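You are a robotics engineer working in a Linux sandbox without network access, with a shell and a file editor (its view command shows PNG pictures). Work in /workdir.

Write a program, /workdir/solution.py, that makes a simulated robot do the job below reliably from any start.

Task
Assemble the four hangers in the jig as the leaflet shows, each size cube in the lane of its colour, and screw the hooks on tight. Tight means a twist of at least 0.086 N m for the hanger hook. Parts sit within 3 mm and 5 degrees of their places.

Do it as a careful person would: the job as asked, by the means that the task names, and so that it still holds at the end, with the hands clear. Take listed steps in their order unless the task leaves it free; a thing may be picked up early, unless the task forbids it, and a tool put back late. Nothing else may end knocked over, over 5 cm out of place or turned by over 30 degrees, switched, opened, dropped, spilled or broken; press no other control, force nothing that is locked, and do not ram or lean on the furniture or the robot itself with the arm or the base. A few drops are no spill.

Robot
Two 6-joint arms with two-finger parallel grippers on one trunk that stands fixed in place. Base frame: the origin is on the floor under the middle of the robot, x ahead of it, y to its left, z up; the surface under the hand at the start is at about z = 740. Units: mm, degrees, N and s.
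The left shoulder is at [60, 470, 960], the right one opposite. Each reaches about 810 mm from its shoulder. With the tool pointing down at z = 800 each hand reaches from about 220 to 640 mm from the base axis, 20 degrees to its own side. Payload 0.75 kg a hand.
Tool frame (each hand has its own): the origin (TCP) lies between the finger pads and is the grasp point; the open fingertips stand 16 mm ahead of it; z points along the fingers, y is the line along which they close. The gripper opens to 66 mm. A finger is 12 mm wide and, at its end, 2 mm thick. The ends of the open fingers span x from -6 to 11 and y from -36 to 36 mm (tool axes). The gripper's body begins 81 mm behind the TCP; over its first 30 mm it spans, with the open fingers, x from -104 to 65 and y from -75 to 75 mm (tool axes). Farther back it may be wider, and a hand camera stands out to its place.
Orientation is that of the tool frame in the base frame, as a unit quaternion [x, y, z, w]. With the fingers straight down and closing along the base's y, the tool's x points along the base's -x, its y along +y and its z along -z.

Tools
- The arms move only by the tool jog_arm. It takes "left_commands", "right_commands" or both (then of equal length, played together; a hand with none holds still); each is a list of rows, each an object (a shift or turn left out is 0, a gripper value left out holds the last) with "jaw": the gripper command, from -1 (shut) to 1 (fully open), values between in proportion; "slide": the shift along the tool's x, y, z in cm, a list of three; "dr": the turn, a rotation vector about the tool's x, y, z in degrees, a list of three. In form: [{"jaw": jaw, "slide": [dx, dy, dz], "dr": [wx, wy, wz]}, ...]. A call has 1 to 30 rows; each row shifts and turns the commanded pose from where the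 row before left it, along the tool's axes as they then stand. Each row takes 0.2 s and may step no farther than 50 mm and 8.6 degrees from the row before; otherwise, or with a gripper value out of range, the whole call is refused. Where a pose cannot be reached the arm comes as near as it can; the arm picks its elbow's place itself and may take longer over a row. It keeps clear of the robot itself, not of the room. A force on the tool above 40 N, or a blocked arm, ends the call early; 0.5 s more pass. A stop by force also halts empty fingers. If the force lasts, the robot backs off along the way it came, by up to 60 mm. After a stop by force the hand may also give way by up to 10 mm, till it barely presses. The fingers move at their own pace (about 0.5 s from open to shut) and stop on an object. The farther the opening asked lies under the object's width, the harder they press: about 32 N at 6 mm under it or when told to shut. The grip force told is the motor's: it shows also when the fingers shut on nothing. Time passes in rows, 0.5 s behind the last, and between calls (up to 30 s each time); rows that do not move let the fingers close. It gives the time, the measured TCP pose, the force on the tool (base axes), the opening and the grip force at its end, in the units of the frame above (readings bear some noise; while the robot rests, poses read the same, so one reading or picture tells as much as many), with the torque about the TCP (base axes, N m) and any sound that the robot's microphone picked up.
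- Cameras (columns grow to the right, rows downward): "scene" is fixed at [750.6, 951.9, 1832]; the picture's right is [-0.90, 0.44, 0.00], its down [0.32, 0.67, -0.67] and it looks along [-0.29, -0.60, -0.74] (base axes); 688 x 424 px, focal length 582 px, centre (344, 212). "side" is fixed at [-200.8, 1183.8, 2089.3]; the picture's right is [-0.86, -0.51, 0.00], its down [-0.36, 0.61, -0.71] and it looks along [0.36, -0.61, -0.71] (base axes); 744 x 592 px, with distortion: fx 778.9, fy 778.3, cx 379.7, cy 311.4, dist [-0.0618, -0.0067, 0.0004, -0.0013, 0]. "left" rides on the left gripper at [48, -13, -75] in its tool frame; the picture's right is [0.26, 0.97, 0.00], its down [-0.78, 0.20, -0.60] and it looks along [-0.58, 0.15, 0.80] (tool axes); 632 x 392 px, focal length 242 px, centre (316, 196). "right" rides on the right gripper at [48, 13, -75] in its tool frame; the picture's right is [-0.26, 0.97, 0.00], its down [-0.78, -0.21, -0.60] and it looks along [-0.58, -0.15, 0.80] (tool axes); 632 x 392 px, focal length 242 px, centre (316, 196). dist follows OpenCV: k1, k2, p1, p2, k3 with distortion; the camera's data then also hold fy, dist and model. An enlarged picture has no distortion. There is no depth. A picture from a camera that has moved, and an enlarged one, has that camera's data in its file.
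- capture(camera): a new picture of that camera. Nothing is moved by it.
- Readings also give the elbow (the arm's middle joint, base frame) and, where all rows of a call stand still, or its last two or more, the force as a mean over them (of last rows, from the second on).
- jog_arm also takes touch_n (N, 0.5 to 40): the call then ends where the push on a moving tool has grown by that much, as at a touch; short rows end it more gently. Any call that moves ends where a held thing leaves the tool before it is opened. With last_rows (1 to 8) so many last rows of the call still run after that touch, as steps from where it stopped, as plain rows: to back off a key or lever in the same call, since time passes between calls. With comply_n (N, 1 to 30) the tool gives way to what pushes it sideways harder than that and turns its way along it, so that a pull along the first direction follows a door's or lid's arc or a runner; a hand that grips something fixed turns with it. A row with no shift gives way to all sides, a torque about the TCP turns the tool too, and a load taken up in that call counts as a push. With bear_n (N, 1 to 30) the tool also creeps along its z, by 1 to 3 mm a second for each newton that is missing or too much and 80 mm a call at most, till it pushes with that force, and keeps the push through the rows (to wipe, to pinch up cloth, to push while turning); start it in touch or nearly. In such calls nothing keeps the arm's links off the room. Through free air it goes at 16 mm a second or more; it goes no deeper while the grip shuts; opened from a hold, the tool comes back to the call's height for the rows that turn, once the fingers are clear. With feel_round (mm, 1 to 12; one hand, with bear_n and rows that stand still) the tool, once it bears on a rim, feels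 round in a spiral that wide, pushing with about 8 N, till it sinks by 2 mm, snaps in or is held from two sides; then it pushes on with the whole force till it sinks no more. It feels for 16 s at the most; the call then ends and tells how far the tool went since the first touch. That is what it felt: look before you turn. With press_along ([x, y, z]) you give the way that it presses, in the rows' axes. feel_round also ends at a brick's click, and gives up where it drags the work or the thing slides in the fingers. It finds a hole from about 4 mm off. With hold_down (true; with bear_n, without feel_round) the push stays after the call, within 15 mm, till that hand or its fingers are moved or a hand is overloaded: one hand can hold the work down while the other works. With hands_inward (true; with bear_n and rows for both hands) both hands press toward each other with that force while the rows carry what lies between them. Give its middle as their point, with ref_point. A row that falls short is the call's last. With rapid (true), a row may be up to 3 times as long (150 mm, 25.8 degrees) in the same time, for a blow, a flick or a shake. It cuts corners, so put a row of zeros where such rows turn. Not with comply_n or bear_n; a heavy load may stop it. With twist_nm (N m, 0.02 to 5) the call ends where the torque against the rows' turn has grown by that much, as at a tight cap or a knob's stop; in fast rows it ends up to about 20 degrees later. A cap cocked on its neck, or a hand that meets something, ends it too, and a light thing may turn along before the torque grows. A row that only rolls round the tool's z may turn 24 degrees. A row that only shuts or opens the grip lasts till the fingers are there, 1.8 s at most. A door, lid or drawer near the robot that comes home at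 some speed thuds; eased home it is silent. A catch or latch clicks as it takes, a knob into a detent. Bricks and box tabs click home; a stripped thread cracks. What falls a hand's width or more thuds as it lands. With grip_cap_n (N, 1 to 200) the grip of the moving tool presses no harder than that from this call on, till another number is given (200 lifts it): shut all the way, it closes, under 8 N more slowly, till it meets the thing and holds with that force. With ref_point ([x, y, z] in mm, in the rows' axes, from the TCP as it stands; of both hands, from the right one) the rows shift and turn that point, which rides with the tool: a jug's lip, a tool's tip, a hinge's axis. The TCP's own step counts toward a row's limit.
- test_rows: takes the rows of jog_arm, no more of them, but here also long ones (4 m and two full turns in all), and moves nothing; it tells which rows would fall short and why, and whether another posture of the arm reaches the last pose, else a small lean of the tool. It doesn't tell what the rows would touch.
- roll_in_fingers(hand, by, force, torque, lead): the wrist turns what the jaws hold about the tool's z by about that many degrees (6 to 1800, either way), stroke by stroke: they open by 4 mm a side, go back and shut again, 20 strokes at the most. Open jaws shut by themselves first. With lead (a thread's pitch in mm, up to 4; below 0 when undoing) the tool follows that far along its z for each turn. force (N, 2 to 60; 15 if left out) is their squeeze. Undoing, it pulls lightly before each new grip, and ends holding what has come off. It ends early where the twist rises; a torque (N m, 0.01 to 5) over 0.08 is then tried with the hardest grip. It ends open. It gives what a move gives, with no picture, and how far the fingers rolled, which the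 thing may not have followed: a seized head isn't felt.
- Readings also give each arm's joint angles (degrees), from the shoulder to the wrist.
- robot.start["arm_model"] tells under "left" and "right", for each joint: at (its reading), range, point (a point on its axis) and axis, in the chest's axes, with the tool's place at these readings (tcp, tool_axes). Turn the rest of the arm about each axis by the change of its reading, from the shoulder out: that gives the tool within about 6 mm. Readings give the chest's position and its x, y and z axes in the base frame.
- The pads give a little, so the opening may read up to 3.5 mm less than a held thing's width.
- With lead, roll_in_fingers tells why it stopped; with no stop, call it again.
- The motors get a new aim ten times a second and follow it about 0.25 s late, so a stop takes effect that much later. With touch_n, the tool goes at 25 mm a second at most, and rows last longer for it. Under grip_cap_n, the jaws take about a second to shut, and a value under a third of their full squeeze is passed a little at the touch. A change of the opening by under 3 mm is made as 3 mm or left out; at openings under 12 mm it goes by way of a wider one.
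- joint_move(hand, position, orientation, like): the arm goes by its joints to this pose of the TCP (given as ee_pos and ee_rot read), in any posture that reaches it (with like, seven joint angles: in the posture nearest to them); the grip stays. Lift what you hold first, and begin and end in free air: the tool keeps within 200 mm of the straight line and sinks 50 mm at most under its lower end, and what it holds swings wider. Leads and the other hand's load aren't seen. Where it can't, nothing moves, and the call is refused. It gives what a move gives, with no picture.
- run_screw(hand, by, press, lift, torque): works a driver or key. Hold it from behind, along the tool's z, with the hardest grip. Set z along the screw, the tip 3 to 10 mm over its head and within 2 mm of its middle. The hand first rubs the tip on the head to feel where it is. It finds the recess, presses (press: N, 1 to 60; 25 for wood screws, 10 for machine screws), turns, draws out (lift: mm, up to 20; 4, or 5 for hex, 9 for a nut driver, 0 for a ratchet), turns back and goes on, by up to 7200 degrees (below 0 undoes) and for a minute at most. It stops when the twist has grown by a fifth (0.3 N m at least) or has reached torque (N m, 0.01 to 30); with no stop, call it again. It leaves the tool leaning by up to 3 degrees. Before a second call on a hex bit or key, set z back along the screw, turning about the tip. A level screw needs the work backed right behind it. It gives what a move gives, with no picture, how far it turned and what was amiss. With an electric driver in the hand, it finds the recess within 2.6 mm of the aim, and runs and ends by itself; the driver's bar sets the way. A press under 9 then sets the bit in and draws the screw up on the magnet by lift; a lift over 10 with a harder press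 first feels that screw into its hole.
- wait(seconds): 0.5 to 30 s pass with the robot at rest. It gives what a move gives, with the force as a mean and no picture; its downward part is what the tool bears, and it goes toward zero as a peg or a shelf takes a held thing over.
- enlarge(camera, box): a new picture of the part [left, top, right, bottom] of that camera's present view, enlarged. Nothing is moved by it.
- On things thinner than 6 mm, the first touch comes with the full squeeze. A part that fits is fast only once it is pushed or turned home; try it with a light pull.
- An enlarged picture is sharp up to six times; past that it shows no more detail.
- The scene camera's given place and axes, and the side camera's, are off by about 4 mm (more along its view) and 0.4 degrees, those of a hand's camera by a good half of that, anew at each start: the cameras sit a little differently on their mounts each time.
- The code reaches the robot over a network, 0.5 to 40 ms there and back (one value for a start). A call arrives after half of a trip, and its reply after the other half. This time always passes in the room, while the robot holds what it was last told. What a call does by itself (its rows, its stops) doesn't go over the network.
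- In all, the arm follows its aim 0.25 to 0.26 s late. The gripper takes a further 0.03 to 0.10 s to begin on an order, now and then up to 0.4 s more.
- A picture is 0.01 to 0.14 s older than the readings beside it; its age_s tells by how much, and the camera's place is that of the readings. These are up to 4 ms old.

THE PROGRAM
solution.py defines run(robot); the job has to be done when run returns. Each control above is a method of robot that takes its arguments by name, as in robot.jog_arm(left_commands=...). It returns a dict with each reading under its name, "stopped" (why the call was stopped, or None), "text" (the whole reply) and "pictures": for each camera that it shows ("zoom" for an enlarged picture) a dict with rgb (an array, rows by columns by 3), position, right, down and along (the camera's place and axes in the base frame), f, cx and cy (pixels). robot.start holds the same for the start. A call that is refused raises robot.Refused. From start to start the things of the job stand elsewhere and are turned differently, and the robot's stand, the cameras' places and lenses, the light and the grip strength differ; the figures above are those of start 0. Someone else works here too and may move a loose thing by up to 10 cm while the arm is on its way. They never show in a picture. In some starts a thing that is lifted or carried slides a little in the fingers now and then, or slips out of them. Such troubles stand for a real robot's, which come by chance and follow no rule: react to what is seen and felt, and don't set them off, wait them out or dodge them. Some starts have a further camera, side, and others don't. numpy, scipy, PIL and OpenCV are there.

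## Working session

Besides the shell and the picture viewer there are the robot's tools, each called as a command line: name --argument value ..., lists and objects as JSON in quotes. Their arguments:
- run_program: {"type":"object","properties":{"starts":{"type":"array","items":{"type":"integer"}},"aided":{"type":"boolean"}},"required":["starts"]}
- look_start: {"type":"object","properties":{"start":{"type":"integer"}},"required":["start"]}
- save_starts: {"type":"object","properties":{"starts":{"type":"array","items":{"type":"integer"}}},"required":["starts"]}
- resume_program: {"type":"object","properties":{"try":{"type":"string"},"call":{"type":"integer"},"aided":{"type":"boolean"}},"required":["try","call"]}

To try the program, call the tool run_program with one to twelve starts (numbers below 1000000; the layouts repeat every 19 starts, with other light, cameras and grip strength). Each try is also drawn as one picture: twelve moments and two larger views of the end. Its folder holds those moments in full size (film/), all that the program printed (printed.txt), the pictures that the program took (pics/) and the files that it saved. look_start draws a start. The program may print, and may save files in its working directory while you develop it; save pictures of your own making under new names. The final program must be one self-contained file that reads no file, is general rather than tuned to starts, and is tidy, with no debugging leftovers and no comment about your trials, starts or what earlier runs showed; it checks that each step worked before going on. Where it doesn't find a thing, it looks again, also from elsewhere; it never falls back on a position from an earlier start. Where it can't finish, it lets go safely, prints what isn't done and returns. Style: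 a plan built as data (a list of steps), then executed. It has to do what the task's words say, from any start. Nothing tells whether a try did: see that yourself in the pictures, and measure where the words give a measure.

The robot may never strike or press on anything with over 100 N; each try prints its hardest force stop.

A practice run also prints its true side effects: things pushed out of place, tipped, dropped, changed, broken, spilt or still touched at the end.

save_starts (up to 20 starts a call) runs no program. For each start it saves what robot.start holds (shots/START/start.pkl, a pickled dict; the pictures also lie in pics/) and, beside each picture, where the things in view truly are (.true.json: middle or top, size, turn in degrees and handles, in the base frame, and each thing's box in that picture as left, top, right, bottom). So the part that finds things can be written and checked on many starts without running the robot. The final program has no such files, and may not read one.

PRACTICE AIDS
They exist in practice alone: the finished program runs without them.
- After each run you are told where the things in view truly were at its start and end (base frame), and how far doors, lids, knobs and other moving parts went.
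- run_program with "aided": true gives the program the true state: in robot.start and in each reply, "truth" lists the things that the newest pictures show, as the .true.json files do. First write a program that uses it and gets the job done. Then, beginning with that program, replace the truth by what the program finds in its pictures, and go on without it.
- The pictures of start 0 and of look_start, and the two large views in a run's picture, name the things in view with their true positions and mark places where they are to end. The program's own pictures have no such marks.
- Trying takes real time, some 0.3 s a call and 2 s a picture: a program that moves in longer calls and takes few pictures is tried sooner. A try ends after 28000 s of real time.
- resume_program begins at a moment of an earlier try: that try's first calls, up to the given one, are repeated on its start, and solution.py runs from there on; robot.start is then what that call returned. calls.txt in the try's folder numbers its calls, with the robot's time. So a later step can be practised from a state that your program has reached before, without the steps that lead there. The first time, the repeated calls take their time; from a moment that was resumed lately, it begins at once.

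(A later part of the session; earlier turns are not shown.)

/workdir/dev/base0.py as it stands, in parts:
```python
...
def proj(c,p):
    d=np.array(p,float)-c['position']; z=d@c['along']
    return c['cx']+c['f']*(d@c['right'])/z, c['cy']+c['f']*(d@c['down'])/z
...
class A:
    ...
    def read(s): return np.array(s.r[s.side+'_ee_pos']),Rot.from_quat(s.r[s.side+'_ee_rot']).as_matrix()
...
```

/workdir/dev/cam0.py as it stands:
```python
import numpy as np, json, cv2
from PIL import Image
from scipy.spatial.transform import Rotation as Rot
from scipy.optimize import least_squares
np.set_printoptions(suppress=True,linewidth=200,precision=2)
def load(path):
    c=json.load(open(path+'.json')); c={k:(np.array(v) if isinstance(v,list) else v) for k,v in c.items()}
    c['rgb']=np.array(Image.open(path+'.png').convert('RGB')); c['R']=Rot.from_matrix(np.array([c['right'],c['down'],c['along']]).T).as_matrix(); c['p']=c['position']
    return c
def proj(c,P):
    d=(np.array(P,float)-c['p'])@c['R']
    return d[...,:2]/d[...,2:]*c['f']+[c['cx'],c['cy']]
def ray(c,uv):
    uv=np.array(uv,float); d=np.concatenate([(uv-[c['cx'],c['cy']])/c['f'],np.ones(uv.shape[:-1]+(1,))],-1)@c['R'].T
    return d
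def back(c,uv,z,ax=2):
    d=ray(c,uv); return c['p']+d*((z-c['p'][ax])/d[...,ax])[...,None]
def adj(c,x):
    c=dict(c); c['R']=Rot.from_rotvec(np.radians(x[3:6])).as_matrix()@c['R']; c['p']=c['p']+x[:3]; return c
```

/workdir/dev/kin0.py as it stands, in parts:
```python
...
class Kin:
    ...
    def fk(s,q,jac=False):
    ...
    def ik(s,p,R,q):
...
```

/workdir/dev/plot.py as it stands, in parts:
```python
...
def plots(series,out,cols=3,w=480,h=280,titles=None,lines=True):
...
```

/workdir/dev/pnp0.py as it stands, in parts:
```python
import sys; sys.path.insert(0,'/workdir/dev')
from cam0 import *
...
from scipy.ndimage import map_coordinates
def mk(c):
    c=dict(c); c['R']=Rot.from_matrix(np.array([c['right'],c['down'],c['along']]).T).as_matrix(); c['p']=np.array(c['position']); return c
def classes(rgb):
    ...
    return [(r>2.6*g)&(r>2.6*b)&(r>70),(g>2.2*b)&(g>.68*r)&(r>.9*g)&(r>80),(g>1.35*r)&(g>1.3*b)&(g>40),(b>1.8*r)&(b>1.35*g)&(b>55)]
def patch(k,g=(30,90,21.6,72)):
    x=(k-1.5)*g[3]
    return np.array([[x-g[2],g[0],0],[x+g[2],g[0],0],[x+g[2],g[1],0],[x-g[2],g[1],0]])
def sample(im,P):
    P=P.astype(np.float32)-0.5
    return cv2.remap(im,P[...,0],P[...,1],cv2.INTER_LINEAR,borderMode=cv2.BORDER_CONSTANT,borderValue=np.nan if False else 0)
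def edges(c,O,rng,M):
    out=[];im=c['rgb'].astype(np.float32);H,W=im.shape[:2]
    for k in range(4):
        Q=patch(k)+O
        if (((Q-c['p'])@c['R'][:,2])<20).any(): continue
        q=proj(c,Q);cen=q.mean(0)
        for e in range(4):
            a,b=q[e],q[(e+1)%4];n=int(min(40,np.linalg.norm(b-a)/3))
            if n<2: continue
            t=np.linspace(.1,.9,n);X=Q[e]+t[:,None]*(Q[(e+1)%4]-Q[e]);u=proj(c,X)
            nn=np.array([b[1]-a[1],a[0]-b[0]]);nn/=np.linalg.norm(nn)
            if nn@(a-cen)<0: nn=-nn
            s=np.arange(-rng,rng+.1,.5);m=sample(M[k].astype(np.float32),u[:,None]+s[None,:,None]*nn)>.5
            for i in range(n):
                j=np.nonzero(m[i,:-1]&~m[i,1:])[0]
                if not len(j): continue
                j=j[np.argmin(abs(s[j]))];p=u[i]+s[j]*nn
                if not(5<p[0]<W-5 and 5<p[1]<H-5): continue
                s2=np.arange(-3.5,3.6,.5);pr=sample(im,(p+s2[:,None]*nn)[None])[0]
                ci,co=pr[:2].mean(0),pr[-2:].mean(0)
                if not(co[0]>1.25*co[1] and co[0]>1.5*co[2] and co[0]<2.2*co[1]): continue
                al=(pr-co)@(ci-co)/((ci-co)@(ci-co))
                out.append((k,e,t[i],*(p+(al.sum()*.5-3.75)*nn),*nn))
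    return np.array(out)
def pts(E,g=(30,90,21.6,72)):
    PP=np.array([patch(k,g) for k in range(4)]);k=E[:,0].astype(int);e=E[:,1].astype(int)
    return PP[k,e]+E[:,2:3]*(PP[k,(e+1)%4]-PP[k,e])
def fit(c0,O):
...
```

```bash
cd /workdir; cat > /tmp/an.py <<'E'
import sys; sys.path.insert(0,'/workdir/dev')
from pnp0 import *
C=pickle.load(open('/tmp/C17.pkl','rb'))
J=np.array([465,-20,752])
B=lambda i,p,off,z,ax=2,o=J: (back(C[i],np.array(p)-off+.5,z,ax)-o).round(1).tolist()
print('blocks top',B(11,[(1075,555),(1151,559),(1152,698),(1073,692),(1073,756),(1154,759),(1163,789),(1185,790)],[688,424],790))
print('blocks left',B(9,[(974,130),(1053,134),(1027,268),(946,265),(930,324),(1012,329),(918,348),(895,347)],[688,0],790))
print('near',B(10,[(476,483),(459,483),(450,481),(384,478),(383,497),(385,542),(451,545)],[0,424],790),B(8,[(289,55),(305,57),(314,57),(378,59)],[0,0],790))
print('stud',B(12,[(388,983),(383,1015),(332,1180),(377,1000),(396,1000)],[0,848],435,0,[0,283,752]))
print('bar front face',B(12,[(100,1170),(100,1208)],[0,848],442,0,[0,283,752]),B(12,[(100,1150)],[0,848],428,0,[0,283,752]))
print('yoke face',B(14,[(313,205),(377,208),(255,213),(430,222),(20,280),(680,302),(313,262),(377,262),(255,266),(430,272),(80,317),(680,345)],[0,0],442,0,[0,-323,752]))
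print('yoke end',B(15,[(1180,200),(1203,222),(1199,226),(1120,228),(900,97),(900,148)],[744,0],442,0,[0,-323,752]))
print('hook',B(8,[(55,127),(95,127),(75,125),(72,112),(70,98),(80,160)],[0,0],355,0,[0,-225,752]))
def rect(ids,o,u,v,ur,vr,k=4):
    U,V=np.meshgrid(np.arange(ur[0],ur[1],1/k),np.arange(vr[1],vr[0],-1/k))
    X=np.array(o)+U[...,None]*np.array(u)+V[...,None]*np.array(v);im=np.zeros(U.shape+(3,),np.uint8)
    for i in ids:
        P=proj(C[i],X);H,W=C[i]['rgb'].shape[:2];ok=(P[...,0]>1)&(P[...,0]<W-1)&(P[...,1]>1)&(P[...,1]<H-1)
        im[ok]=sample(C[i]['rgb'],P)[ok]
    for a in range(int(np.ceil(ur[0]/10))*10,ur[1],10):
        x=int((a-ur[0])*k);im[::4,x]=(0,255,255);cv2.putText(im,str(a),(x+1,10),0,.33,(255,0,255))
    for a in range(int(np.ceil(vr[0]/10))*10+10,vr[1],10):
        y=int((vr[1]-a)*k);im[y,::4]=(0,255,255);cv2.putText(im,str(a),(1,y-1),0,.33,(255,0,255))
    return im
Image.fromarray(np.hstack([rect(range(18,22),(465,-20,766),(0,-1,0),(1,0,0),(-10,145),(-140,140),4),rect(range(18,22),(465,-20,790),(0,-1,0),(1,0,0),(85,145),(-140,140),4),rect(range(18,22),(465,-20,790),(0,-1,0),(1,0,0),(-145,-85),(-140,140),4)])).save('/tmp/a.png')
E
python3 /tmp/an.py
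```

```text
blocks top [[45.8, 104.2, 38.0], [45.5, 125.7, 38.0], [95.0, 125.6, 38.0], [94.7, 104.0, 38.0], [116.3, 104.2, 38.0], [115.5, 125.9, 38.0], [125.2, 128.2, 38.0], [125.0, 134.1, 38.0]]
blocks left [[45.8, -126.4, 38.0], [45.5, -103.2, 38.0], [94.6, -102.3, 38.0], [95.4, -125.0, 38.0], [116.0, -125.5, 38.0], [115.9, -102.7, 38.0], [124.3, -127.2, 38.0], [124.5, -133.5, 38.0]]
near [[-124.1, 133.8, 38.0], [-123.6, 128.4, 38.0], [-124.3, 125.5, 38.0], [-124.1, 104.3, 38.0], [-115.1, 104.0, 38.0], [-94.4, 104.8, 38.0], [-94.7, 125.6, 38.0]] [[-124.0, -133.6, 38.0], [-123.4, -128.2, 38.0], [-123.7, -125.2, 38.0], [-124.4, -104.2, 38.0]]
stud [[435.0, -0.5, 95.1], [435.0, 0.8, 82.1], [435.0, 0.4, 10.8], [435.0, -2.1, 88.1], [435.0, 3.1, 88.5]]
bar front face [[442.0, -70.6, 16.8], [442.0, -68.0, -0.4]] [[428.0, -68.5, 10.5]]
yoke face [[442.0, -12.3, 57.6], [442.0, 7.8, 57.9], [442.0, -31.6, 52.6], [442.0, 23.3, 53.1], [442.0, -116.4, 16.1], [442.0, 96.7, 23.8], [442.0, -17.9, 32.2], [442.0, 2.7, 33.9], [442.0, -37.2, 28.9], [442.0, 18.9, 30.8], [442.0, -101.2, 0.4], [442.0, 93.9, 4.0]]
yoke end [[442.0, 119.0, 15.1], [442.0, 125.1, 5.6], [442.0, 123.6, 3.6], [442.0, 98.0, 0.5], [442.0, 37.3, 54.0], [442.0, 33.1, 31.3]]
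hook [[355.0, -6.7, 12.9], [355.0, 6.9, 13.9], [355.0, 0.2, 14.3], [355.0, -0.0, 20.2], [355.0, 0.1, 26.5], [355.0, -0.2, -1.8]]
```

View /tmp/a.png

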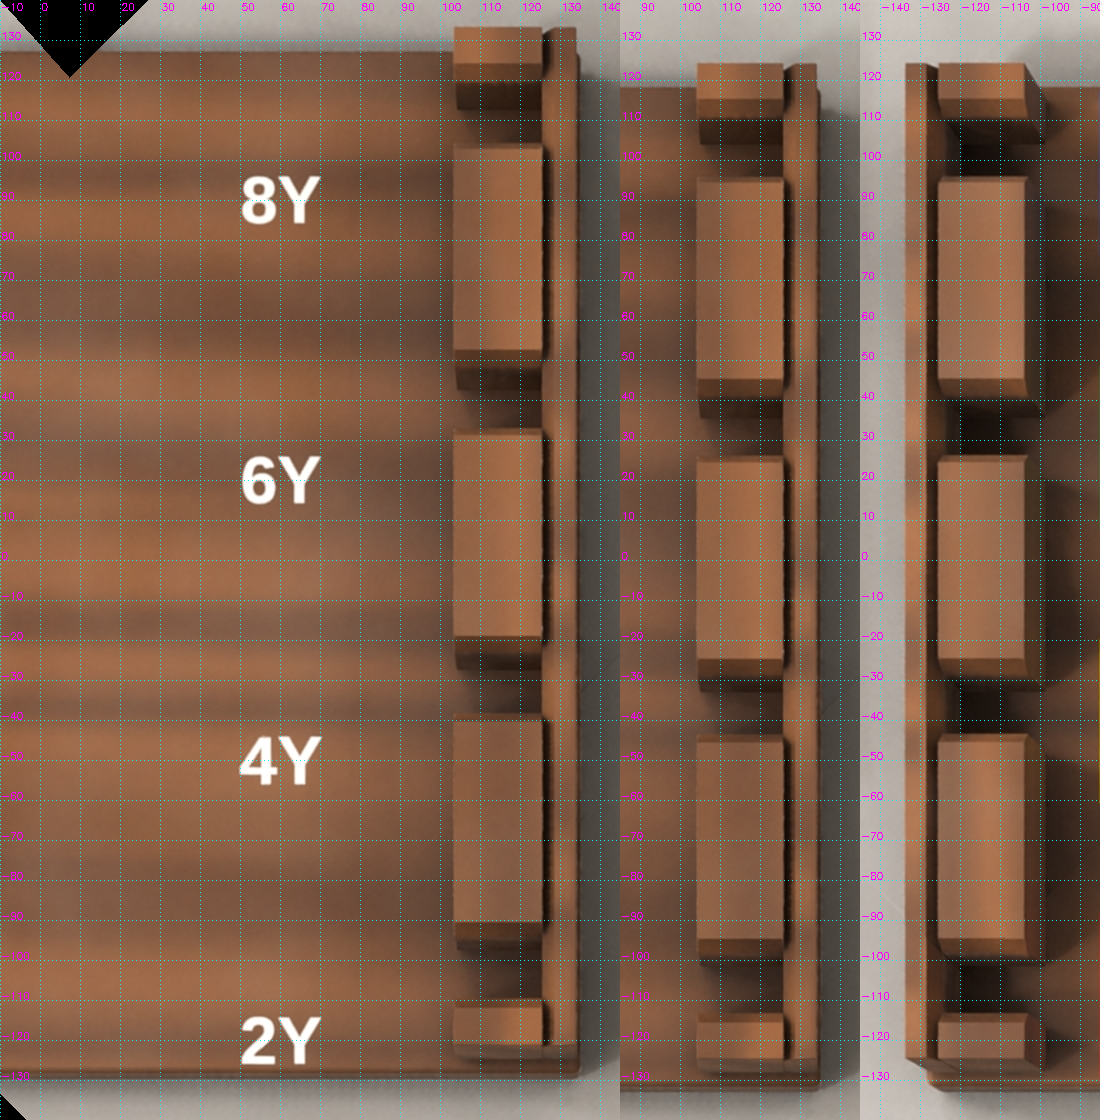

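```bash
cd /workdir; python3 - <<'E'
s=open('dev/pnp0.py').read()
s=s.replace('(30,90,21.6,72)','(30,90,21,70)').replace("P=P.astype(np.float32)-0.5","P=P.astype(np.float32)-PIX").replace("def mk(c):","PIX=0.5\ndef mk(c):")
s=s.replace("            nn=np.array([b[1]","            dcam=c['p']-X;vis=(X[:,1]-O[1]+dcam[:,1]/dcam[:,2]*24<100)|(dcam[:,1]<0)\n            nn=np.array([b[1]").replace("                j=np.nonzero(m[i","                if not vis[i]: continue\n                j=np.nonzero(m[i")
s+='''
LAB=np.array([[-120,-60,0],[-50,-60,0],[20,-60,0],[90,-60,0]],float)
def labels(c,O,search=True):
    out=[];im=c['rgb'].astype(np.float32);H,W=im.shape[:2]
    for k in range(4):
        cen=LAB[k]+O
        for it,(hx,hy) in enumerate([(22,26),(12,16),(8.5,13),(8.5,13)][0 if search else 2:]):
            U,V=np.meshgrid(np.arange(-hx,hx+.1,.4),np.arange(-hy,hy+.1,.4));X=cen+np.stack([U,V,0*U],-1)
            if ((X-c['p'])@c['R'][:,2]).min()<20: cen=None;break
            P=proj(c,X);a=sample(im,P);b=a[...,2]
            if hx>10: 
                w=(b>.6*a[...,0])*(b>2.2*np.median(b)+20)*((X-O)[...,0]>-126)*1.
            else:
                bg=np.percentile(b,45);w=np.clip(b-bg*1.15-3,0,None)*((X-O)[...,0]>-127.5)
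            if w.sum()<1: cen=None;break
            cen=(X*w[...,None]).sum((0,1))/w.sum()
        if cen is None: continue
        if (P.min((0,1))<1).any() or (P.max((0,1))>[W-1,H-1]).any(): continue
        if (a[...,0]<.55*np.median(a[...,0])).mean()>.003 or np.median(a[...,0])<1.4*np.median(b): continue
        sx=np.sqrt((w*(X[...,0]-cen[0])**2).sum()/w.sum());sy=np.sqrt((w*(X[...,1]-cen[1])**2).sum()/w.sum())
        if not(4.6<sy<6.2 and 2.8<sx<4.3): continue
        out.append((k,*proj(c,cen),*(cen-O)[:2],sx,sy))
    return np.array(out).reshape(-1,7)
'''
open('dev/pnp0.py','w').write(s)
E
cat > /tmp/an.py <<'E'
import sys; sys.path.insert(0,'/workdir/dev')
from pnp0 import *
C=pickle.load(open('/tmp/C17.pkl','rb'))
O=np.array([465,-20,766.2])
for i in(8,9,18,19,20,21): print(i,labels(C[i],O)[:,[0,3,4,5,6]].round(2).tolist())
E
python3 /tmp/an.py
```

```text
8 [[0.0, -120.56, -59.24, 4.01, 5.75], [1.0, -49.88, -59.59, 3.22, 5.41]]
9 [[2.0, 20.3, -58.85, 3.33, 5.53], [3.0, 90.37, -58.73, 3.36, 5.46]]
18 [[0.0, -119.75, -59.27, 3.62, 5.53], [1.0, -49.72, -59.64, 3.21, 5.42]]
19 [[1.0, -49.71, -59.57, 3.21, 5.41], [2.0, 20.38, -58.85, 3.32, 5.54], [3.0, 90.44, -58.76, 3.36, 5.44]]
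20 []
21 []
```

```bash
cd /workdir; sed -i 's/^LAB=.*/LAB=np.array([[-119.8,-59.25,0],[-49.75,-59.6,0],[20.35,-58.85,0],[90.4,-58.75,0]],float)/' dev/pnp0.py
cat > /tmp/an3.py <<'E'
import sys; sys.path.insert(0,'/workdir/dev')
from pnp0 import *
L=[e for e in pickle.load(open('runs/004_start17/log.pkl','rb')) if 'pic' in e]
O=np.array([465,-20,766.2])
st=pickle.load(open('shots/17/start.pkl','rb'))
K={s:Kin(st['arm_model'][s],np.array([0,0,960.])) for s in('left','right')}
def grav(k,q):
    p,R,J,P=k.fk(q,True);A=J[3:].T
    com=[None,(P[1]+P[2])/2,(P[2]+P[3])/2,(P[3]+P[4])/2,(P[4]+P[5])/2,P[5]+R@[-8,0,0]];m=[0,.8,.32,.41,.12,.75]
    return np.array([sum(A[j]@np.cross(com[i]-P[j],[0,0,-9.81e-3*m[i]]) for i in range(max(j,1),6)) for j in range(6)])
S={'left':[],'right':[]}
for e in L:
    c=mk(e['pic']);r=fit(c,O);s=e['side'];k=K[s]
    x,E,_,_=r;Lb=labels(adj(c,x),O);X=pts(E)+O;XL=LAB[Lb[:,0].astype(int)]+O
    f=lambda x:np.r_[((proj(adj(c,x),X)-E[:,3:5])*E[:,5:7]).sum(1)+x[6],(proj(adj(c,x),XL)-Lb[:,1:3]).ravel()*3,(x[6]-.15)*10]
    r=least_squares(f,np.r_[x,0],loss='cauchy',f_scale=.3);x=r.x
    cov=(np.linalg.inv(r.jac.T@r.jac)*.3**2)[:6,:6]+np.diag([.2,.2,.2,.03,.03,.03])**2
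    qm=np.radians(np.array(e['r'][s+'_joint angles'])[k.idx]);qc=k.ik(e['cp'],e['cR'],qm);ct=adj(c,x)
    S[s].append(dict(q=qm,qc=qc,c=c,ct=ct,W=np.linalg.cholesky(np.linalg.inv(cov)).T,g=grav(k,qm),cov=cov,nl=len(Lb)))
    p0,R0=k.fk(qm);R=ct['R']@c['R'].T@R0;p=ct['p']+ct['R']@c['R'].T@(p0-c['p'])
    if len(Lb): print(s[0],np.degrees(qm).round().astype(int),'dq',np.degrees(k.ik(p,R,qm)-qm).round(1),'dp',(p-p0).round(1),'r',x[3:6].round(1),len(Lb),'%.2f %.2f %.2f'%(np.sqrt(np.diag(cov)[3:]).max(),x[6],abs(r.fun[len(E):-1]).max()/3))
pickle.dump(S,open('/tmp/S.pkl','wb'))
E
python3 /tmp/an3.py
```

```text
l [ 36   8 101  10  45 -13] dq [-0.   0.6 -0.7 -0.9  1.4 -1.2] dp [ 0.1  2.2 -3.2] r [ 1.8  0.2 -1.6] 2 0.11 0.25 0.03
l [50 48 42 -7 82 31] dq [ 0.4  0.5 -0.6 -1.7  1.4 -0.5] dp [ 0.   3.7 -1.2] r [ 2.2 -0.6 -0.7] 1 0.15 0.15 0.42
l [58 46 46 -6 80 51] dq [ 0.1  0.7 -1.1 -1.3  1.8 -0.9] dp [ 1.4  4.1 -1.2] r [ 2.  -0.5 -0.8] 2 0.11 0.24 0.09
l [46 24 78 -4 75 30] dq [ 0.1  0.7 -1.1 -1.3  1.9 -0.9] dp [1.5 3.7 0.3] r [ 2.   0.1 -1.1] 1 0.11 0.27 0.03
l [ 40   6 114  41  47 -56] dq [-0.   0.7 -0.6 -1.   1.5 -1.1] dp [-1.9  1.5 -3.4] r [ 1.   0.1 -2.3] 1 0.15 0.28 0.10
l [52 28 67 -2 73 19] dq [ 0.1  0.6 -0.9 -1.3  1.7 -0.8] dp [ 1.6  3.7 -1.4] r [ 2.  -0.3 -1. ] 2 0.15 0.22 0.04
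l [62 24 90 -4 54  7] dq [-0.2  0.5 -0.8 -0.9  1.7 -1.3] dp [ 3.1  4.2 -0.8] r [ 1.9 -0.3 -1.3] 1 0.15 0.32 0.25
l [ 35  15  92   5  63 -39] dq [-0.2  0.5 -0.3 -0.8  0.9 -1.3] dp [ 0.7  4.3 -3. ] r [ 1.4  0.3 -1.4] 1 0.19 0.17 0.04
l [41 15 94 -1 62  6] dq [ 0.1  0.5 -0.8 -1.3  1.6 -0.9] dp [ 1.2  3.6 -0.4] r [ 1.9  0.1 -1.3] 1 0.12 0.28 0.02
l [ 36  34  70  30  52 166] dq [ 0.4  1.  -1.9 -2.   2.5  0.2] dp [-1.9 -0.2 -2.8] r [ 2.1  0.1 -1.8] 3 0.13 0.21 0.11
l [ 37  37  57   8  78 164] dq [ 0.4  0.8 -1.6 -1.7  2.2 -0.3] dp [-0.9  2.3 -0.6] r [ 2.2  0.  -1.1] 1 0.17 0.26 0.03
l [ 39  29  98  63  30 140] dq [ 0.3  0.6 -1.3 -3.   1.8  1.1] dp [-3.7 -3.  -1.7] r [ 1.1 -0.1 -2.6] 2 0.10 0.22 0.14
l [ 46  36  61  18  61 168] dq [ 0.3  0.3 -0.4 -1.4  1.4 -0.7] dp [-1.6  2.9 -3.4] r [ 1.9 -0.5 -1.5] 2 0.22 0.16 0.11
l [ 37   6 118  62  33 115] dq [ 0.5  0.5 -1.  -2.7  1.4  0.8] dp [-4.2 -3.1 -1.8] r [ 1.3 -0.2 -2.4] 1 0.14 0.19 0.27
l [ 41  20  90   9  44 167] dq [ 0.4  0.7 -1.1 -1.9  2.1 -0.1] dp [-0.9  1.1 -2.3] r [ 2.3  0.  -1.4] 1 0.15 0.23 0.07
l [ 33  18 104  33  33 157] dq [ 0.4  0.6 -1.1 -2.2  1.9  0.3] dp [-2.6 -1.3 -2.2] r [ 1.7  0.3 -2.1] 2 0.12 0.21 0.07
l [ 37  30  83  45  36 160] dq [ 0.3  0.8 -1.6 -2.5  2.2  0.6] dp [-2.9 -2.1 -3. ] r [ 1.7  0.  -2.2] 3 0.10 0.26 0.06
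l [ 38  47  41  25  75 165] dq [ 0.4  1.2 -2.4 -1.8  2.6 -0. ] dp [-1.7  1.7 -3. ] r [ 2.2 -0.2 -1.4] 2 0.15 0.25 0.05
l [ 27  34  78  32  54 147] dq [ 0.5  0.5 -1.2 -2.1  1.8  0.2] dp [-3.  -0.2 -1.8] r [ 1.8  0.2 -2. ] 2 0.14 0.18 0.28
l [ 30  22 102  61  44 113] dq [ 0.4  0.5 -1.  -2.1  1.5  0.3] dp [-4.1 -2.2 -1.6] r [ 1.  -0.1 -2.5] 1 0.15 0.24 0.13
l [ 36  15  99  16  38 160] dq [ 0.5  0.7 -1.1 -2.   2.   0.1] dp [-1.6 -0.2 -2.8] r [ 2.2  0.2 -1.6] 1 0.14 0.23 0.06
l [ 40  40  58  23  66 136] dq [ 0.4  0.8 -1.5 -1.7  2.1 -0.2] dp [-1.5  1.8 -3.1] r [ 2.  -0.2 -1.5] 2 0.17 0.22 0.07
r [ 59  28  75 -10  54  31] dq [ 1.6  0.8 -0.8 -4.4  0.2  1.6] dp [-1.1  5.6 -0.6] r [-1.7 -3.2  1.1] 2 0.13 0.13 0.24
r [45 39 66  0 59 -7] dq [ 1.6  0.6 -0.7 -4.3  0.2  1.7] dp [-1.1  4.  -1.6] r [-2.6 -2.6  1.1] 2 0.09 0.14 0.18
r [ 39  39  61   9  69 -30] dq [ 1.5  0.4 -0.3 -4.  -0.1  1.4] dp [-1.1  1.9 -3.5] r [-2.9 -2.3  0.8] 2 0.10 0.09 0.06
r [ 57  24  88  12  58 -36] dq [ 1.4  0.4 -0.2 -4.1 -0.2  1.4] dp [-0.5 -0.2 -4.4] r [-2.1 -2.9  1.6] 2 0.10 0.15 0.25
r [65 46 52 -3 78 27] dq [ 1.5  1.4 -2.1 -4.1  1.   1.4] dp [ 1.1  3.8 -1.6] r [-1.8 -3.5  0.5] 3 0.09 0.17 0.10
r [ 56  34  75 -12  58  47] dq [ 1.6  1.  -1.2 -4.3  0.4  1.6] dp [ 0.8  6.  -0. ] r [-2.  -3.2  1.4] 3 0.10 0.15 0.43
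r [ 56  21  82   1  78 -27] dq [ 1.6  0.5 -0.3 -4.1 -0.   1.5] dp [ 2.3  0.5 -2. ] r [-2.3 -3.3  0.9] 4 0.12 0.15 0.08
r [ 38  24  75   6  76 -28] dq [ 1.6  0.3 -0.2 -4.  -0.1  1.5] dp [ 0.5  0.5 -2.3] r [-3.1 -2.3  0.7] 4 0.15 0.13 0.15
r [ 69  10 102 -38  51  57] dq [ 1.6  0.9 -0.6 -4.3  0.2  1.6] dp [-0.7  8.9  3.2] r [-0.8 -3.4  1.8] 2 0.11 0.16 0.30
r [ 46  14  95  15  60 -56] dq [ 1.5  0.3 -0.1 -4.1 -0.3  1.5] dp [-0.4 -0.6 -4.6] r [-2.7 -2.5  1.4] 4 0.08 0.12 0.12
r [ 52  12 111 -17  26  48] dq [ 1.7  0.7 -0.7 -4.8  0.2  2.1] dp [-2.5  7.9 -0.2] r [-1.7 -2.3  2.5] 3 0.08 0.14 0.14
r [46 37 53  2 81 16] dq [ 1.8  0.9 -1.2 -4.3  0.4  1.7] dp [ 0.3  3.7 -2. ] r [-2.8 -3.   0.1] 2 0.15 0.14 0.18
r [ 39   9 108  22  33 -34] dq [ 1.5  0.5 -0.1 -3.6 -0.5  0.9] dp [-3.7  3.8 -5. ] r [-2.3 -1.7  2.2] 2 0.11 0.12 0.39
r [  50    9  108  -28   22 -106] dq [ 1.1  0.3  0.1 -4.4 -0.5  1.5] dp [-2.6  5.5 -0.1] r [-1.6 -2.3  2.2] 2 0.14 0.09 0.07
r [  50   46   44   -4   77 -133] dq [ 1.3  0.4 -0.3 -4.2 -0.1  1.3] dp [ 1.3  0.8 -0.7] r [-2.4 -3.1  0.1] 2 0.12 0.10 0.37
r [  51   29   76   -4   46 -167] dq [ 1.3  0.6 -0.7 -4.3  0.2  1.3] dp [ 0.1  3.6 -1.1] r [-2.2 -2.7  1.2] 3 0.13 0.11 0.13
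r [ 67   5 117 -46  45 -75] dq [ 1.2  0.5  0.1 -4.5 -0.3  1.7] dp [1.  6.8 3.3] r [-0.7 -3.1  2.4] 2 0.12 0.13 0.06
r [ 64  34  76 -50  51 -84] dq [ 1.3  0.5 -0.2 -4.3  0.1  1.3] dp [-2.6  8.1  5.1] r [-1.  -3.3  1.8] 1 0.14 0.11 0.09
r [  64    9  114  -48   22 -106] dq [ 1.   0.5 -0.2 -4.2 -0.1  1.2] dp [-3.   6.5  1. ] r [-1.  -2.5  2.6] 2 0.11 0.12 0.08
r [  50   51   45   -1   72 -120] dq [ 1.3  0.5 -0.5 -4.3  0.2  1.3] dp [ 0.9  0.7 -1.3] r [-2.5 -3.   0.4] 1 0.13 0.10 0.16
r [ 48  23  84 -20  58 -76] dq [ 1.4  0.2  0.2 -4.2 -0.3  1.6] dp [0.9 2.9 1.6] r [-2.1 -2.9  1.3] 3 0.12 0.12 0.10
r [ 55  10 119 -57  17 -59] dq [ 1.2  0.5  0.  -5.6 -0.1  2.7] dp [-3.8  7.3 -0.3] r [-1.2 -2.2  2.9] 3 0.09 0.08 0.14
r [  48    9  106  -16   43 -101] dq [ 1.2  0.3  0.1 -4.2 -0.3  1.4] dp [1.3 2.5 0.4] r [-1.9 -2.6  1.9] 4 0.09 0.06 0.17
r [ 63  27  95 -47  35 -66] dq [ 1.1  0.3  0.1 -4.3 -0.3  1.5] dp [-2.3  6.8  2.3] r [-0.9 -2.7  2.5] 1 0.14 0.13 0.18
r [ 70   9 118 -65  42 -69] dq [ 1.   0.5  0.1 -4.6 -0.2  1.8] dp [-1.4  9.   3.9] r [-0.3 -2.9  2.8] 4 0.10 0.13 0.33
```

```bash
cd /workdir; cat > /tmp/an4.py <<'E'
import sys; sys.path.insert(0,'/workdir/dev')
from pnp0 import *
S=pickle.load(open('/tmp/S.pkl','rb'));O=np.array([465,-20,766.2])
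S={s:[d for d in S[s] if d['nl']] for s in S}
st=pickle.load(open('shots/17/start.pkl','rb'))
K={s:Kin(st['arm_model'][s],np.array([0,0,960.])) for s in('left','right')}
def model(k,d,v,use):
    q=d['q'];dq=np.radians(v[:6]+v[6:12]*d['g']*use[0]+v[12:18]*np.tanh(d['g']/.03)*use[1]+use[2]*v[30:36]*np.degrees(d['qc']-q)+use[3]*v[36:42]*np.sin(q)+use[3]*v[42:48]*np.cos(q))
    p0,R0=k.fk(q);p1,R1=k.fk(q+dq)
    c=d['c'];cp=R0.T@(c['p']-p0)+v[18:21];cR=Rot.from_rotvec(np.radians(v[21:24])).as_matrix()@R0.T@c['R']
    p=p1+R1@cp;R=R1@cR
    B=Rot.from_rotvec(np.radians(v[27:30])).as_matrix()
    return B@(p-O)+O+v[24:27],B@R
for s in S:
  for use in[(0,0,0,0),(1,0,0,0),(1,1,0,0),(1,1,1,0),(1,1,0,1)]:
    def res(v):
        out=[]
        for d in S[s]:
            p,R=model(K[s],d,v,use);out.append(np.r_[p-d['ct']['p'],Rot.from_matrix(R@d['ct']['R'].T).as_rotvec(degrees=True)])
        return np.array(out)
    sig=np.r_[[3]*6,[2]*6,[1]*6,[2.5]*3,[.3]*3,[1]*3,[.05]*3,[1]*6,[1]*12]
    f=lambda v:np.r_[np.concatenate([d['W']@r for d,r in zip(S[s],res(v))]),v/sig]
    r=least_squares(f,np.zeros(48));x=r.x
    print(s,use,'chi %.2f'%np.sqrt((r.fun[:-48]**2).mean()),res(x).std(0),'\n    off',x[:6],'comp',x[6:12],'bl',x[12:18],'\n    mount',x[18:24],'base',x[24:30],'lag',x[30:36], x[36:] if use[3] else '')
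E
python3 /tmp/an4.py
```

```text
left (0, 0, 0, 0) chi 0.73 [0.53 0.59 0.65 0.13 0.12 0.03] 
    off [ 0.26  0.17 -0.18 -1.25  1.49 -0.62] comp [ 0.  0. -0. -0.  0. -0.] bl [ 0.  0. -0.  0. -0. -0.] 
    mount [ 0.68  0.91 -0.32  0.14 -0.17  0.  ] base [ 2.91 -0.92 -0.34  0.12 -0.07 -0.05] lag [0. 0. 0. 0. 0. 0.] 
left (1, 0, 0, 0) chi 0.71 [0.5  0.58 0.65 0.13 0.12 0.03] 
    off [ 0.25  0.41 -0.28 -1.24  1.47 -0.62] comp [ 0.   -0.02 -0.    0.04  0.07  0.09] bl [ 0.  0.  0. -0. -0.  0.] 
    mount [ 0.63  0.92 -0.03  0.13 -0.17  0.  ] base [ 2.53 -0.62  0.39  0.11 -0.07 -0.04] lag [0. 0. 0. 0. 0. 0.] 
left (1, 1, 0, 0) chi 0.71 [0.5  0.58 0.65 0.13 0.12 0.03] 
    off [ 0.26  0.36 -0.25 -1.25  1.47 -0.62] comp [-0.   -0.02 -0.    0.07  0.03  0.54] bl [ 0.    0.04 -0.03 -0.    0.01 -0.02] 
    mount [ 0.63  0.92 -0.07  0.13 -0.17  0.  ] base [ 2.56 -0.63  0.32  0.11 -0.07 -0.04] lag [0. 0. 0. 0. 0. 0.] 
left (1, 1, 1, 0) chi 0.70 [0.51 0.59 0.64 0.13 0.12 0.03] 
    off [ 0.25  0.33 -0.22 -1.25  1.48 -0.63] comp [ 0.   -0.01 -0.    0.11  0.01  0.34] bl [-0.    0.04 -0.02 -0.01  0.01 -0.02] 
    mount [ 0.63  0.97 -0.11  0.13 -0.17 -0.  ] base [ 2.58 -0.81  0.21  0.11 -0.07 -0.04] lag [-0.04 -0.   -0.01 -0.    0.01 -0.02] 
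left (1, 1, 0, 1) chi 0.69 [0.49 0.58 0.65 0.13 0.12 0.03] 
    off [-0.03  0.24 -0.06 -1.34  1.23 -0.63] comp [ 0.    0.01 -0.04 -0.09  0.08  0.33] bl [-0.    0.03 -0.01  0.01  0.01 -0.05] 
    mount [ 0.66  0.91 -0.13  0.13 -0.17  0.01] base [ 2.27 -0.64  0.34  0.11 -0.06 -0.04] lag [ 0.  0.  0.  0.  0. -0.] [ 0.16 -0.15 -0.12 -0.02  0.22 -0.03  0.22  0.04 -0.02  0.09  0.14 -0.01]
right (0, 0, 0, 0) chi 0.78 [0.36 0.45 0.33 0.1  0.05 0.06] 
    off [ 1.24  0.16  0.01 -3.86 -0.01  1.17] comp [ 0. -0.  0.  0.  0. -0.] bl [ 0. -0.  0.  0. -0. -0.] 
    mount [ 0.23  1.93 -0.52  0.02  0.   -0.03] base [ 1.92  1.99 -0.75 -0.07 -0.2   0.  ] lag [0. 0. 0. 0. 0. 0.] 
right (1, 0, 0, 0) chi 0.76 [0.37 0.43 0.34 0.09 0.05 0.06] 
    off [ 1.24  0.1   0.04 -3.86  0.02  1.16] comp [-0.    0.   -0.01 -0.1  -0.09 -0.48] bl [ 0. -0.  0. -0. -0.  0.] 
    mount [ 0.28  1.93 -0.9   0.02 -0.   -0.03] base [ 1.95  2.1  -1.4  -0.09 -0.18  0.  ] lag [0. 0. 0. 0. 0. 0.] 
right (1, 1, 0, 0) chi 0.76 [0.37 0.42 0.34 0.09 0.05 0.06] 
    off [ 1.24  0.09  0.03 -3.86  0.01  1.15] comp [-0.    0.   -0.01 -0.13 -0.1   0.44] bl [ 0.    0.01  0.    0.01  0.01 -0.04] 
    mount [ 0.28  1.93 -0.91  0.02 -0.   -0.03] base [ 1.96  2.11 -1.41 -0.08 -0.18  0.  ] lag [0. 0. 0. 0. 0. 0.] 
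right (1, 1, 1, 0) chi 0.72 [0.37 0.4  0.31 0.09 0.06 0.06] 
    off [ 1.24  0.06  0.05 -3.86  0.02  1.16] comp [ 0.    0.01 -0.01 -0.18 -0.07  0.43] bl [-0.    0.01  0.01  0.01  0.01 -0.03] 
    mount [ 0.29  1.97 -0.95  0.03 -0.01 -0.03] base [ 2.07  2.14 -1.51 -0.08 -0.18  0.  ] lag [-0.04 -0.01  0.01 -0.05  0.04 -0.05] 
right (1, 1, 0, 1) chi 0.72 [0.37 0.49 0.35 0.1  0.06 0.06] 
    off [ 1.81  0.21  0.07 -3.82  0.01  1.14] comp [ 0.   -0.04 -0.01  0.15 -0.21 -0.02] bl [ 0.    0.02  0.01  0.02  0.   -0.05] 
    mount [ 0.2   1.89 -0.76  0.03  0.   -0.02] base [ 1.71  2.11 -1.28 -0.08 -0.16 -0.  ] lag [ 0. -0.  0.  0. -0. -0.] [-0.52  0.19  0.04  0.21 -0.08 -0.03 -0.3   0.09  0.09 -0.05  0.06  0.  ]
```

```bash
cd /workdir; cat > /tmp/an.py <<'E'
import sys; sys.path.insert(0,'/workdir/dev')
from pnp0 import *
from plot import plots
L=pickle.load(open('runs/004_start17/log.pkl','rb'))
st=pickle.load(open('shots/17/start.pkl','rb'))
K={s:Kin(st['arm_model'][s],np.array([0,0,960.])) for s in('left','right')}
def grav(k,q):
    p,R,J,P=k.fk(q,True);A=J[3:].T
    com=[None,(P[1]+P[2])/2,(P[2]+P[3])/2,(P[3]+P[4])/2,(P[4]+P[5])/2,P[5]+R@[-8,0,0]];m=[0,.8,.32,.41,.12,.75]
    return np.array([sum(A[j]@np.cross(com[i]-P[j],[0,0,-9.81e-3*m[i]]) for i in range(max(j,1),6)) for j in range(6)])
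rows=[];prev=None
for e in L:
    s=e['side'];k=K[s];r=e['r']
    qm=np.radians(np.array(r[s+'_joint angles'])[k.idx]);qc=k.ik(e['cp'],e['cR'],qm)
    if e['tag']=='cal0':
        if prev is not None: rows.append((grav(k,qm),np.degrees(qm-qc),np.degrees(qc-prev),s=='left',np.degrees(qm-last)))
        prev=qc
    last=qm
G,Lg,Dq,Le,Set=map(np.array,zip(*rows))
ser=[]
for j in range(6): ser.append([(G[m,j]+(1e-3*np.arange(m.sum()) if j==0 else 0),Lg[m,j]) for m in[(Dq[:,j]>2)&Le,(Dq[:,j]<-2)&Le,(Dq[:,j]>2)&~Le,(Dq[:,j]<-2)&~Le]])
plots(ser,'/tmp/a.png',titles=range(6),lines=False)
print(abs(Set).max(0))
E
python3 /tmp/an.py
```

```text
[0.1 0.1 0.1 0.2 0.1 0.2]
```

View /tmp/a.png

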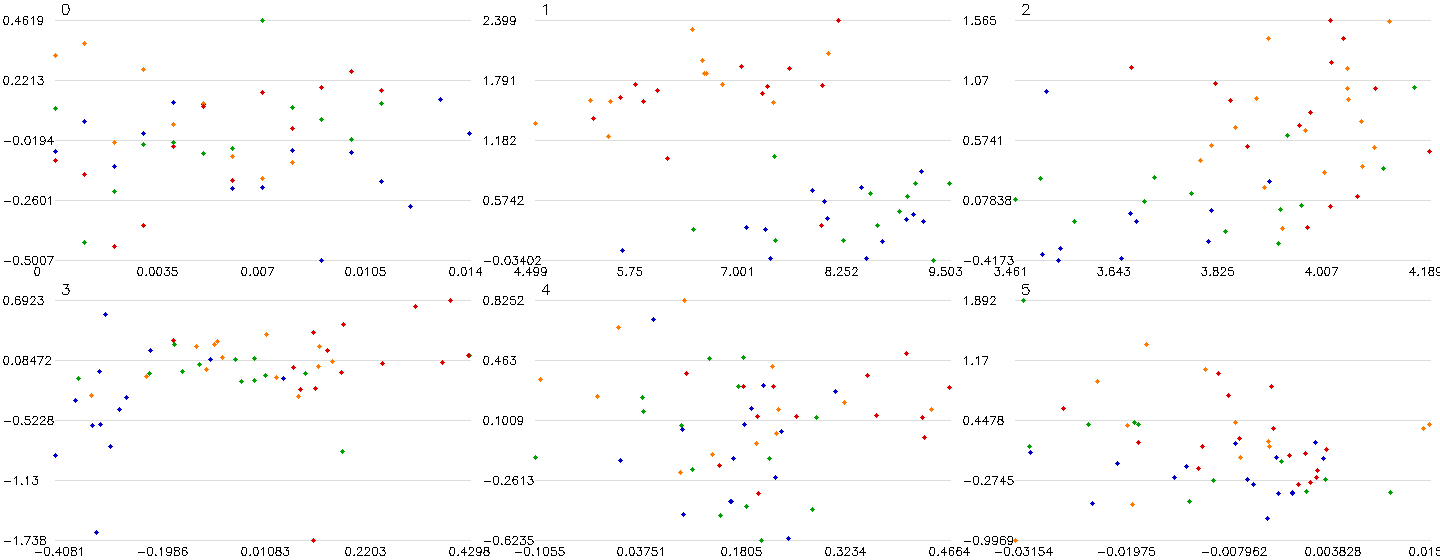

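```bash
mkdir -p /workdir/src; cd /workdir; cat > src/10_geom.py <<'E'
import math
from dataclasses import dataclass, field

import cv2
import numpy as np
from scipy.optimize import least_squares
from scipy.spatial.transform import Rotation

RAD = math.pi / 180
UP = np.array([0.0, 0.0, 1.0])


class Trouble(Exception):
    """A step did not work out; it may be tried again."""


# ---------------------------------------------------------------- geometry

def rot_x(a):
    c, s = math.cos(a), math.sin(a)
    return np.array([[1, 0, 0], [0, c, -s], [0, s, c]])


def rot_y(a):
    c, s = math.cos(a), math.sin(a)
    return np.array([[c, 0, s], [0, 1, 0], [-s, 0, c]])


def rot_z(a):
    c, s = math.cos(a), math.sin(a)
    return np.array([[c, -s, 0], [s, c, 0], [0, 0, 1]])


def rot_of(vector):
    return cv2.Rodrigues(np.asarray(vector, float))[0]


def rotvec(R):
    return Rotation.from_matrix(R).as_rotvec()


def pose(R=None, p=(0, 0, 0)):
    T = np.eye(4)
    if R is not None:
        T[:3, :3] = R
    T[:3, 3] = p
    return T


def flat_pose(p, yaw):
    return pose(rot_z(yaw), p)


def inv(T):
    return pose(T[:3, :3].T, -T[:3, :3].T @ T[:3, 3])


def apply(T, points):
    return np.asarray(points, float) @ T[:3, :3].T + T[:3, 3]


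def shifted(T, d):
    """T moved by d, in the axes of the frame that T is given in."""
    return pose(T[:3, :3], T[:3, 3] + d)


def raised(T, dz):
    return shifted(T, dz * UP)


def nudged(T, x):
    """T moved by x[:3] and turned by x[3:] about its own origin, in its own axes."""
    return T @ pose(rot_of(x[3:6]), x[:3])


def turned_about(T, point, angle):
    """T turned about the vertical through the point."""
    R = rot_z(angle)
    return pose(R, point - R @ point) @ T


def between(A, B, s):
    turn = rotvec(A[:3, :3].T @ B[:3, :3])
    return pose(A[:3, :3] @ rot_of(s * turn), (1 - s) * A[:3, 3] + s * B[:3, 3])


def gap(A, B):
    """Distance and angle between two poses."""
    return np.linalg.norm(A[:3, 3] - B[:3, 3]), np.linalg.norm(rotvec(A[:3, :3].T @ B[:3, :3]))


def yaw_of(T):
    return math.atan2(T[1, 0], T[0, 0])


def wrap(a, period=2 * math.pi):
    return (a + period / 2) % period - period / 2


def unit(v):
    return v / np.linalg.norm(v, axis=-1, keepdims=True)


def hand_axes(heading, tilt, roll=0.0):
    """Fingers down, then tilted to point towards the heading. The camera is on the low side."""
    return rot_z(heading) @ rot_y(math.pi - tilt) @ rot_z(roll)


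E
cat > dev/arm1.py <<'E'
class Arm:
    def __init__(self, robot, side):
        self.robot, self.side = robot, side
        model = robot.start['arm_model'][side]
        used = [0, 1, 3, 4, 5, 6]
        points = np.array(model['point'])[used]
        self.sign = model['axis'][0][2]
        self.shoulder = points[1] + np.round(robot.start['chest position'])
        upper = points[2] - points[1]
        self.upper = np.linalg.norm(upper)
        self.bend = math.atan2((rot_z(self.sign * model['at'][0] * RAD).T @ upper)[0], upper[2]) - model['at'][1] * RAD
        self.fore = np.linalg.norm(points[4] - points[2])
        self.hand = np.linalg.norm(model['tcp'] - points[4])
        self.limits = np.array(model['range'])[used] * RAD
        self.note(robot.start)
        self.aim=self.q.copy()
    def links(self, q):
        g = self.sign
        base = rot_z(g * q[0])
        elbow = self.shoulder + base @ rot_y(q[1] + self.bend)[:, 2] * self.upper
        fore = base @ rot_y(q[1] + q[2])
        wrist = elbow + fore[:, 2] * self.fore
        R = fore @ rot_z(g * q[3]) @ rot_y(q[4]) @ rot_z(g * q[5])
        return elbow, wrist, pose(R, wrist + R[:, 2] * self.hand)
    def fk(self, q):
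        return self.links(q)[2]
    def ik(self, T, near=None):
        g = self.sign
        w = T[:3, 3] - T[:3, 2] * self.hand - self.shoulder
        d = np.linalg.norm(w)
        c = (d * d - self.upper ** 2 - self.fore ** 2) / (2 * self.upper * self.fore)
        if abs(c) > 1:
            return None
        knee = math.acos(c)
        lift = math.atan2(math.hypot(w[0], w[1]), w[2]) - math.atan2(self.fore * math.sin(knee), self.upper + self.fore * c)
        heading = math.atan2(w[1], w[0])
        M = (rot_z(heading) @ rot_y(lift + knee)).T @ T[:3, :3]
        return np.array([g * heading, lift - self.bend, knee + self.bend, g * math.atan2(M[1, 2], M[0, 2]),
                         math.acos(min(1.0, M[2, 2])), g * math.atan2(M[2, 1], -M[2, 0])])
    def note(self, reply):
        s = self.side
        self.reply=reply
        q0 = np.array(reply[s + '_joint angles'])[[0, 1, 3, 4, 5, 6]] * RAD
        R = Rotation.from_quat(reply[s + '_ee_rot']).as_matrix()
        def misfit(q):
            elbow, _, T = self.links(q)
            return np.r_[(q - q0) / (0.04 * RAD), (T[:3, 3] - reply[s + '_ee_pos']) / 0.06, (elbow - reply[s + '_elbow']) / 0.15,
                         rotvec(R.T @ T[:3, :3]) / (0.05 * RAD)]
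        r = misfit(q0)
        J = np.array([misfit(q0 + d) - r for d in np.eye(6) * 1e-6]).T / 1e-6
        self.q = q0 - np.linalg.lstsq(J, r, rcond=None)[0]
        self.res=misfit(self.q)
    def sync(self,q):
        T=self.fk(q)
        self.note(self.robot.joint_move(hand=self.side,position=T[:3,3].tolist(),orientation=Rotation.from_matrix(T[:3,:3]).as_quat().tolist()))
        self.aim=q.copy()
    def send(self,aims,jaw=None,hold=0,**kw):
        rows=[]
        for q in aims:
            D=inv(self.fk(self.aim))@self.fk(q)
            rows.append({'slide':(D[:3,3]/10).tolist(),'dr':(rotvec(D[:3,:3])/RAD).tolist()})
            if jaw is not None: rows[-1]['jaw']=jaw
            self.aim=np.array(q)
        rows+=[{}]*hold
        for i in range(0,len(rows),30):
            self.note(self.robot.jog_arm(**{self.side+'_commands':rows[i:i+30]},**kw))
        LOG.append((self.side,TAG[0],self.aim.copy(),self.q.copy(),self.res,{k:v for k,v in self.reply.items() if k not in('pictures','text','truth')}))
    def go(self,q,step=30,**kw):
        d,a=gap(self.fk(self.aim),self.fk(q));n=int(max(d/step,a/RAD/6,abs(q-self.aim).max()/RAD/5))+1
        self.send([self.aim+(q-self.aim)*s for s in np.linspace(0,1,n+1)[1:]],**kw)
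LOG=[];TAG=['']
E
cat src/10_geom.py dev/arm1.py > solution.py; cat >> solution.py <<'E'
import pickle
def run(robot):
    L=Arm(robot,'left');R=Arm(robot,'right')
    print(L.upper,L.bend/RAD,L.fore,L.hand,L.shoulder,L.res.round(1))
    R.sync(R.ik(pose(hand_axes(0,0),[330,-480,1100])))
    q0=L.ik(pose(hand_axes(-40*RAD,40*RAD),[560,0,930]))
    L.sync(q0)
    for j,st in [(0,.05),(1,.15),(2,.12),(3,.08),(4,.08),(5,.1)]:
        TAG[0]='j%d'%j
        for s in [1]*14+[-1]*22+[1]*8:
            L.send([L.aim+np.eye(6)[j]*st*s*RAD])
    rng=np.random.default_rng(1)
    for i in range(8):
        TAG[0]='big'
        L.go(q0+np.array([rng.uniform(-40,0),rng.uniform(-30,0),rng.uniform(0,20),rng.uniform(-30,30),rng.uniform(0,20),rng.uniform(-60,60)])*RAD)
        TAG[0]='back'
        L.go(q0)
        TAG[0]='back0'
        L.send([q0])
        TAG[0]='up'
        L.send([q0-RAD*np.array([1,2,2,1,1,1]),q0-RAD*np.array([1,2,2,1,1,1]),q0-RAD*np.array([1,2,2,1,1,1])*.6,q0-RAD*np.array([1,2,2,1,1,1])*.3,q0])
    pickle.dump(LOG,open('log.pkl','wb'))
E
```

```text
(no output)
```

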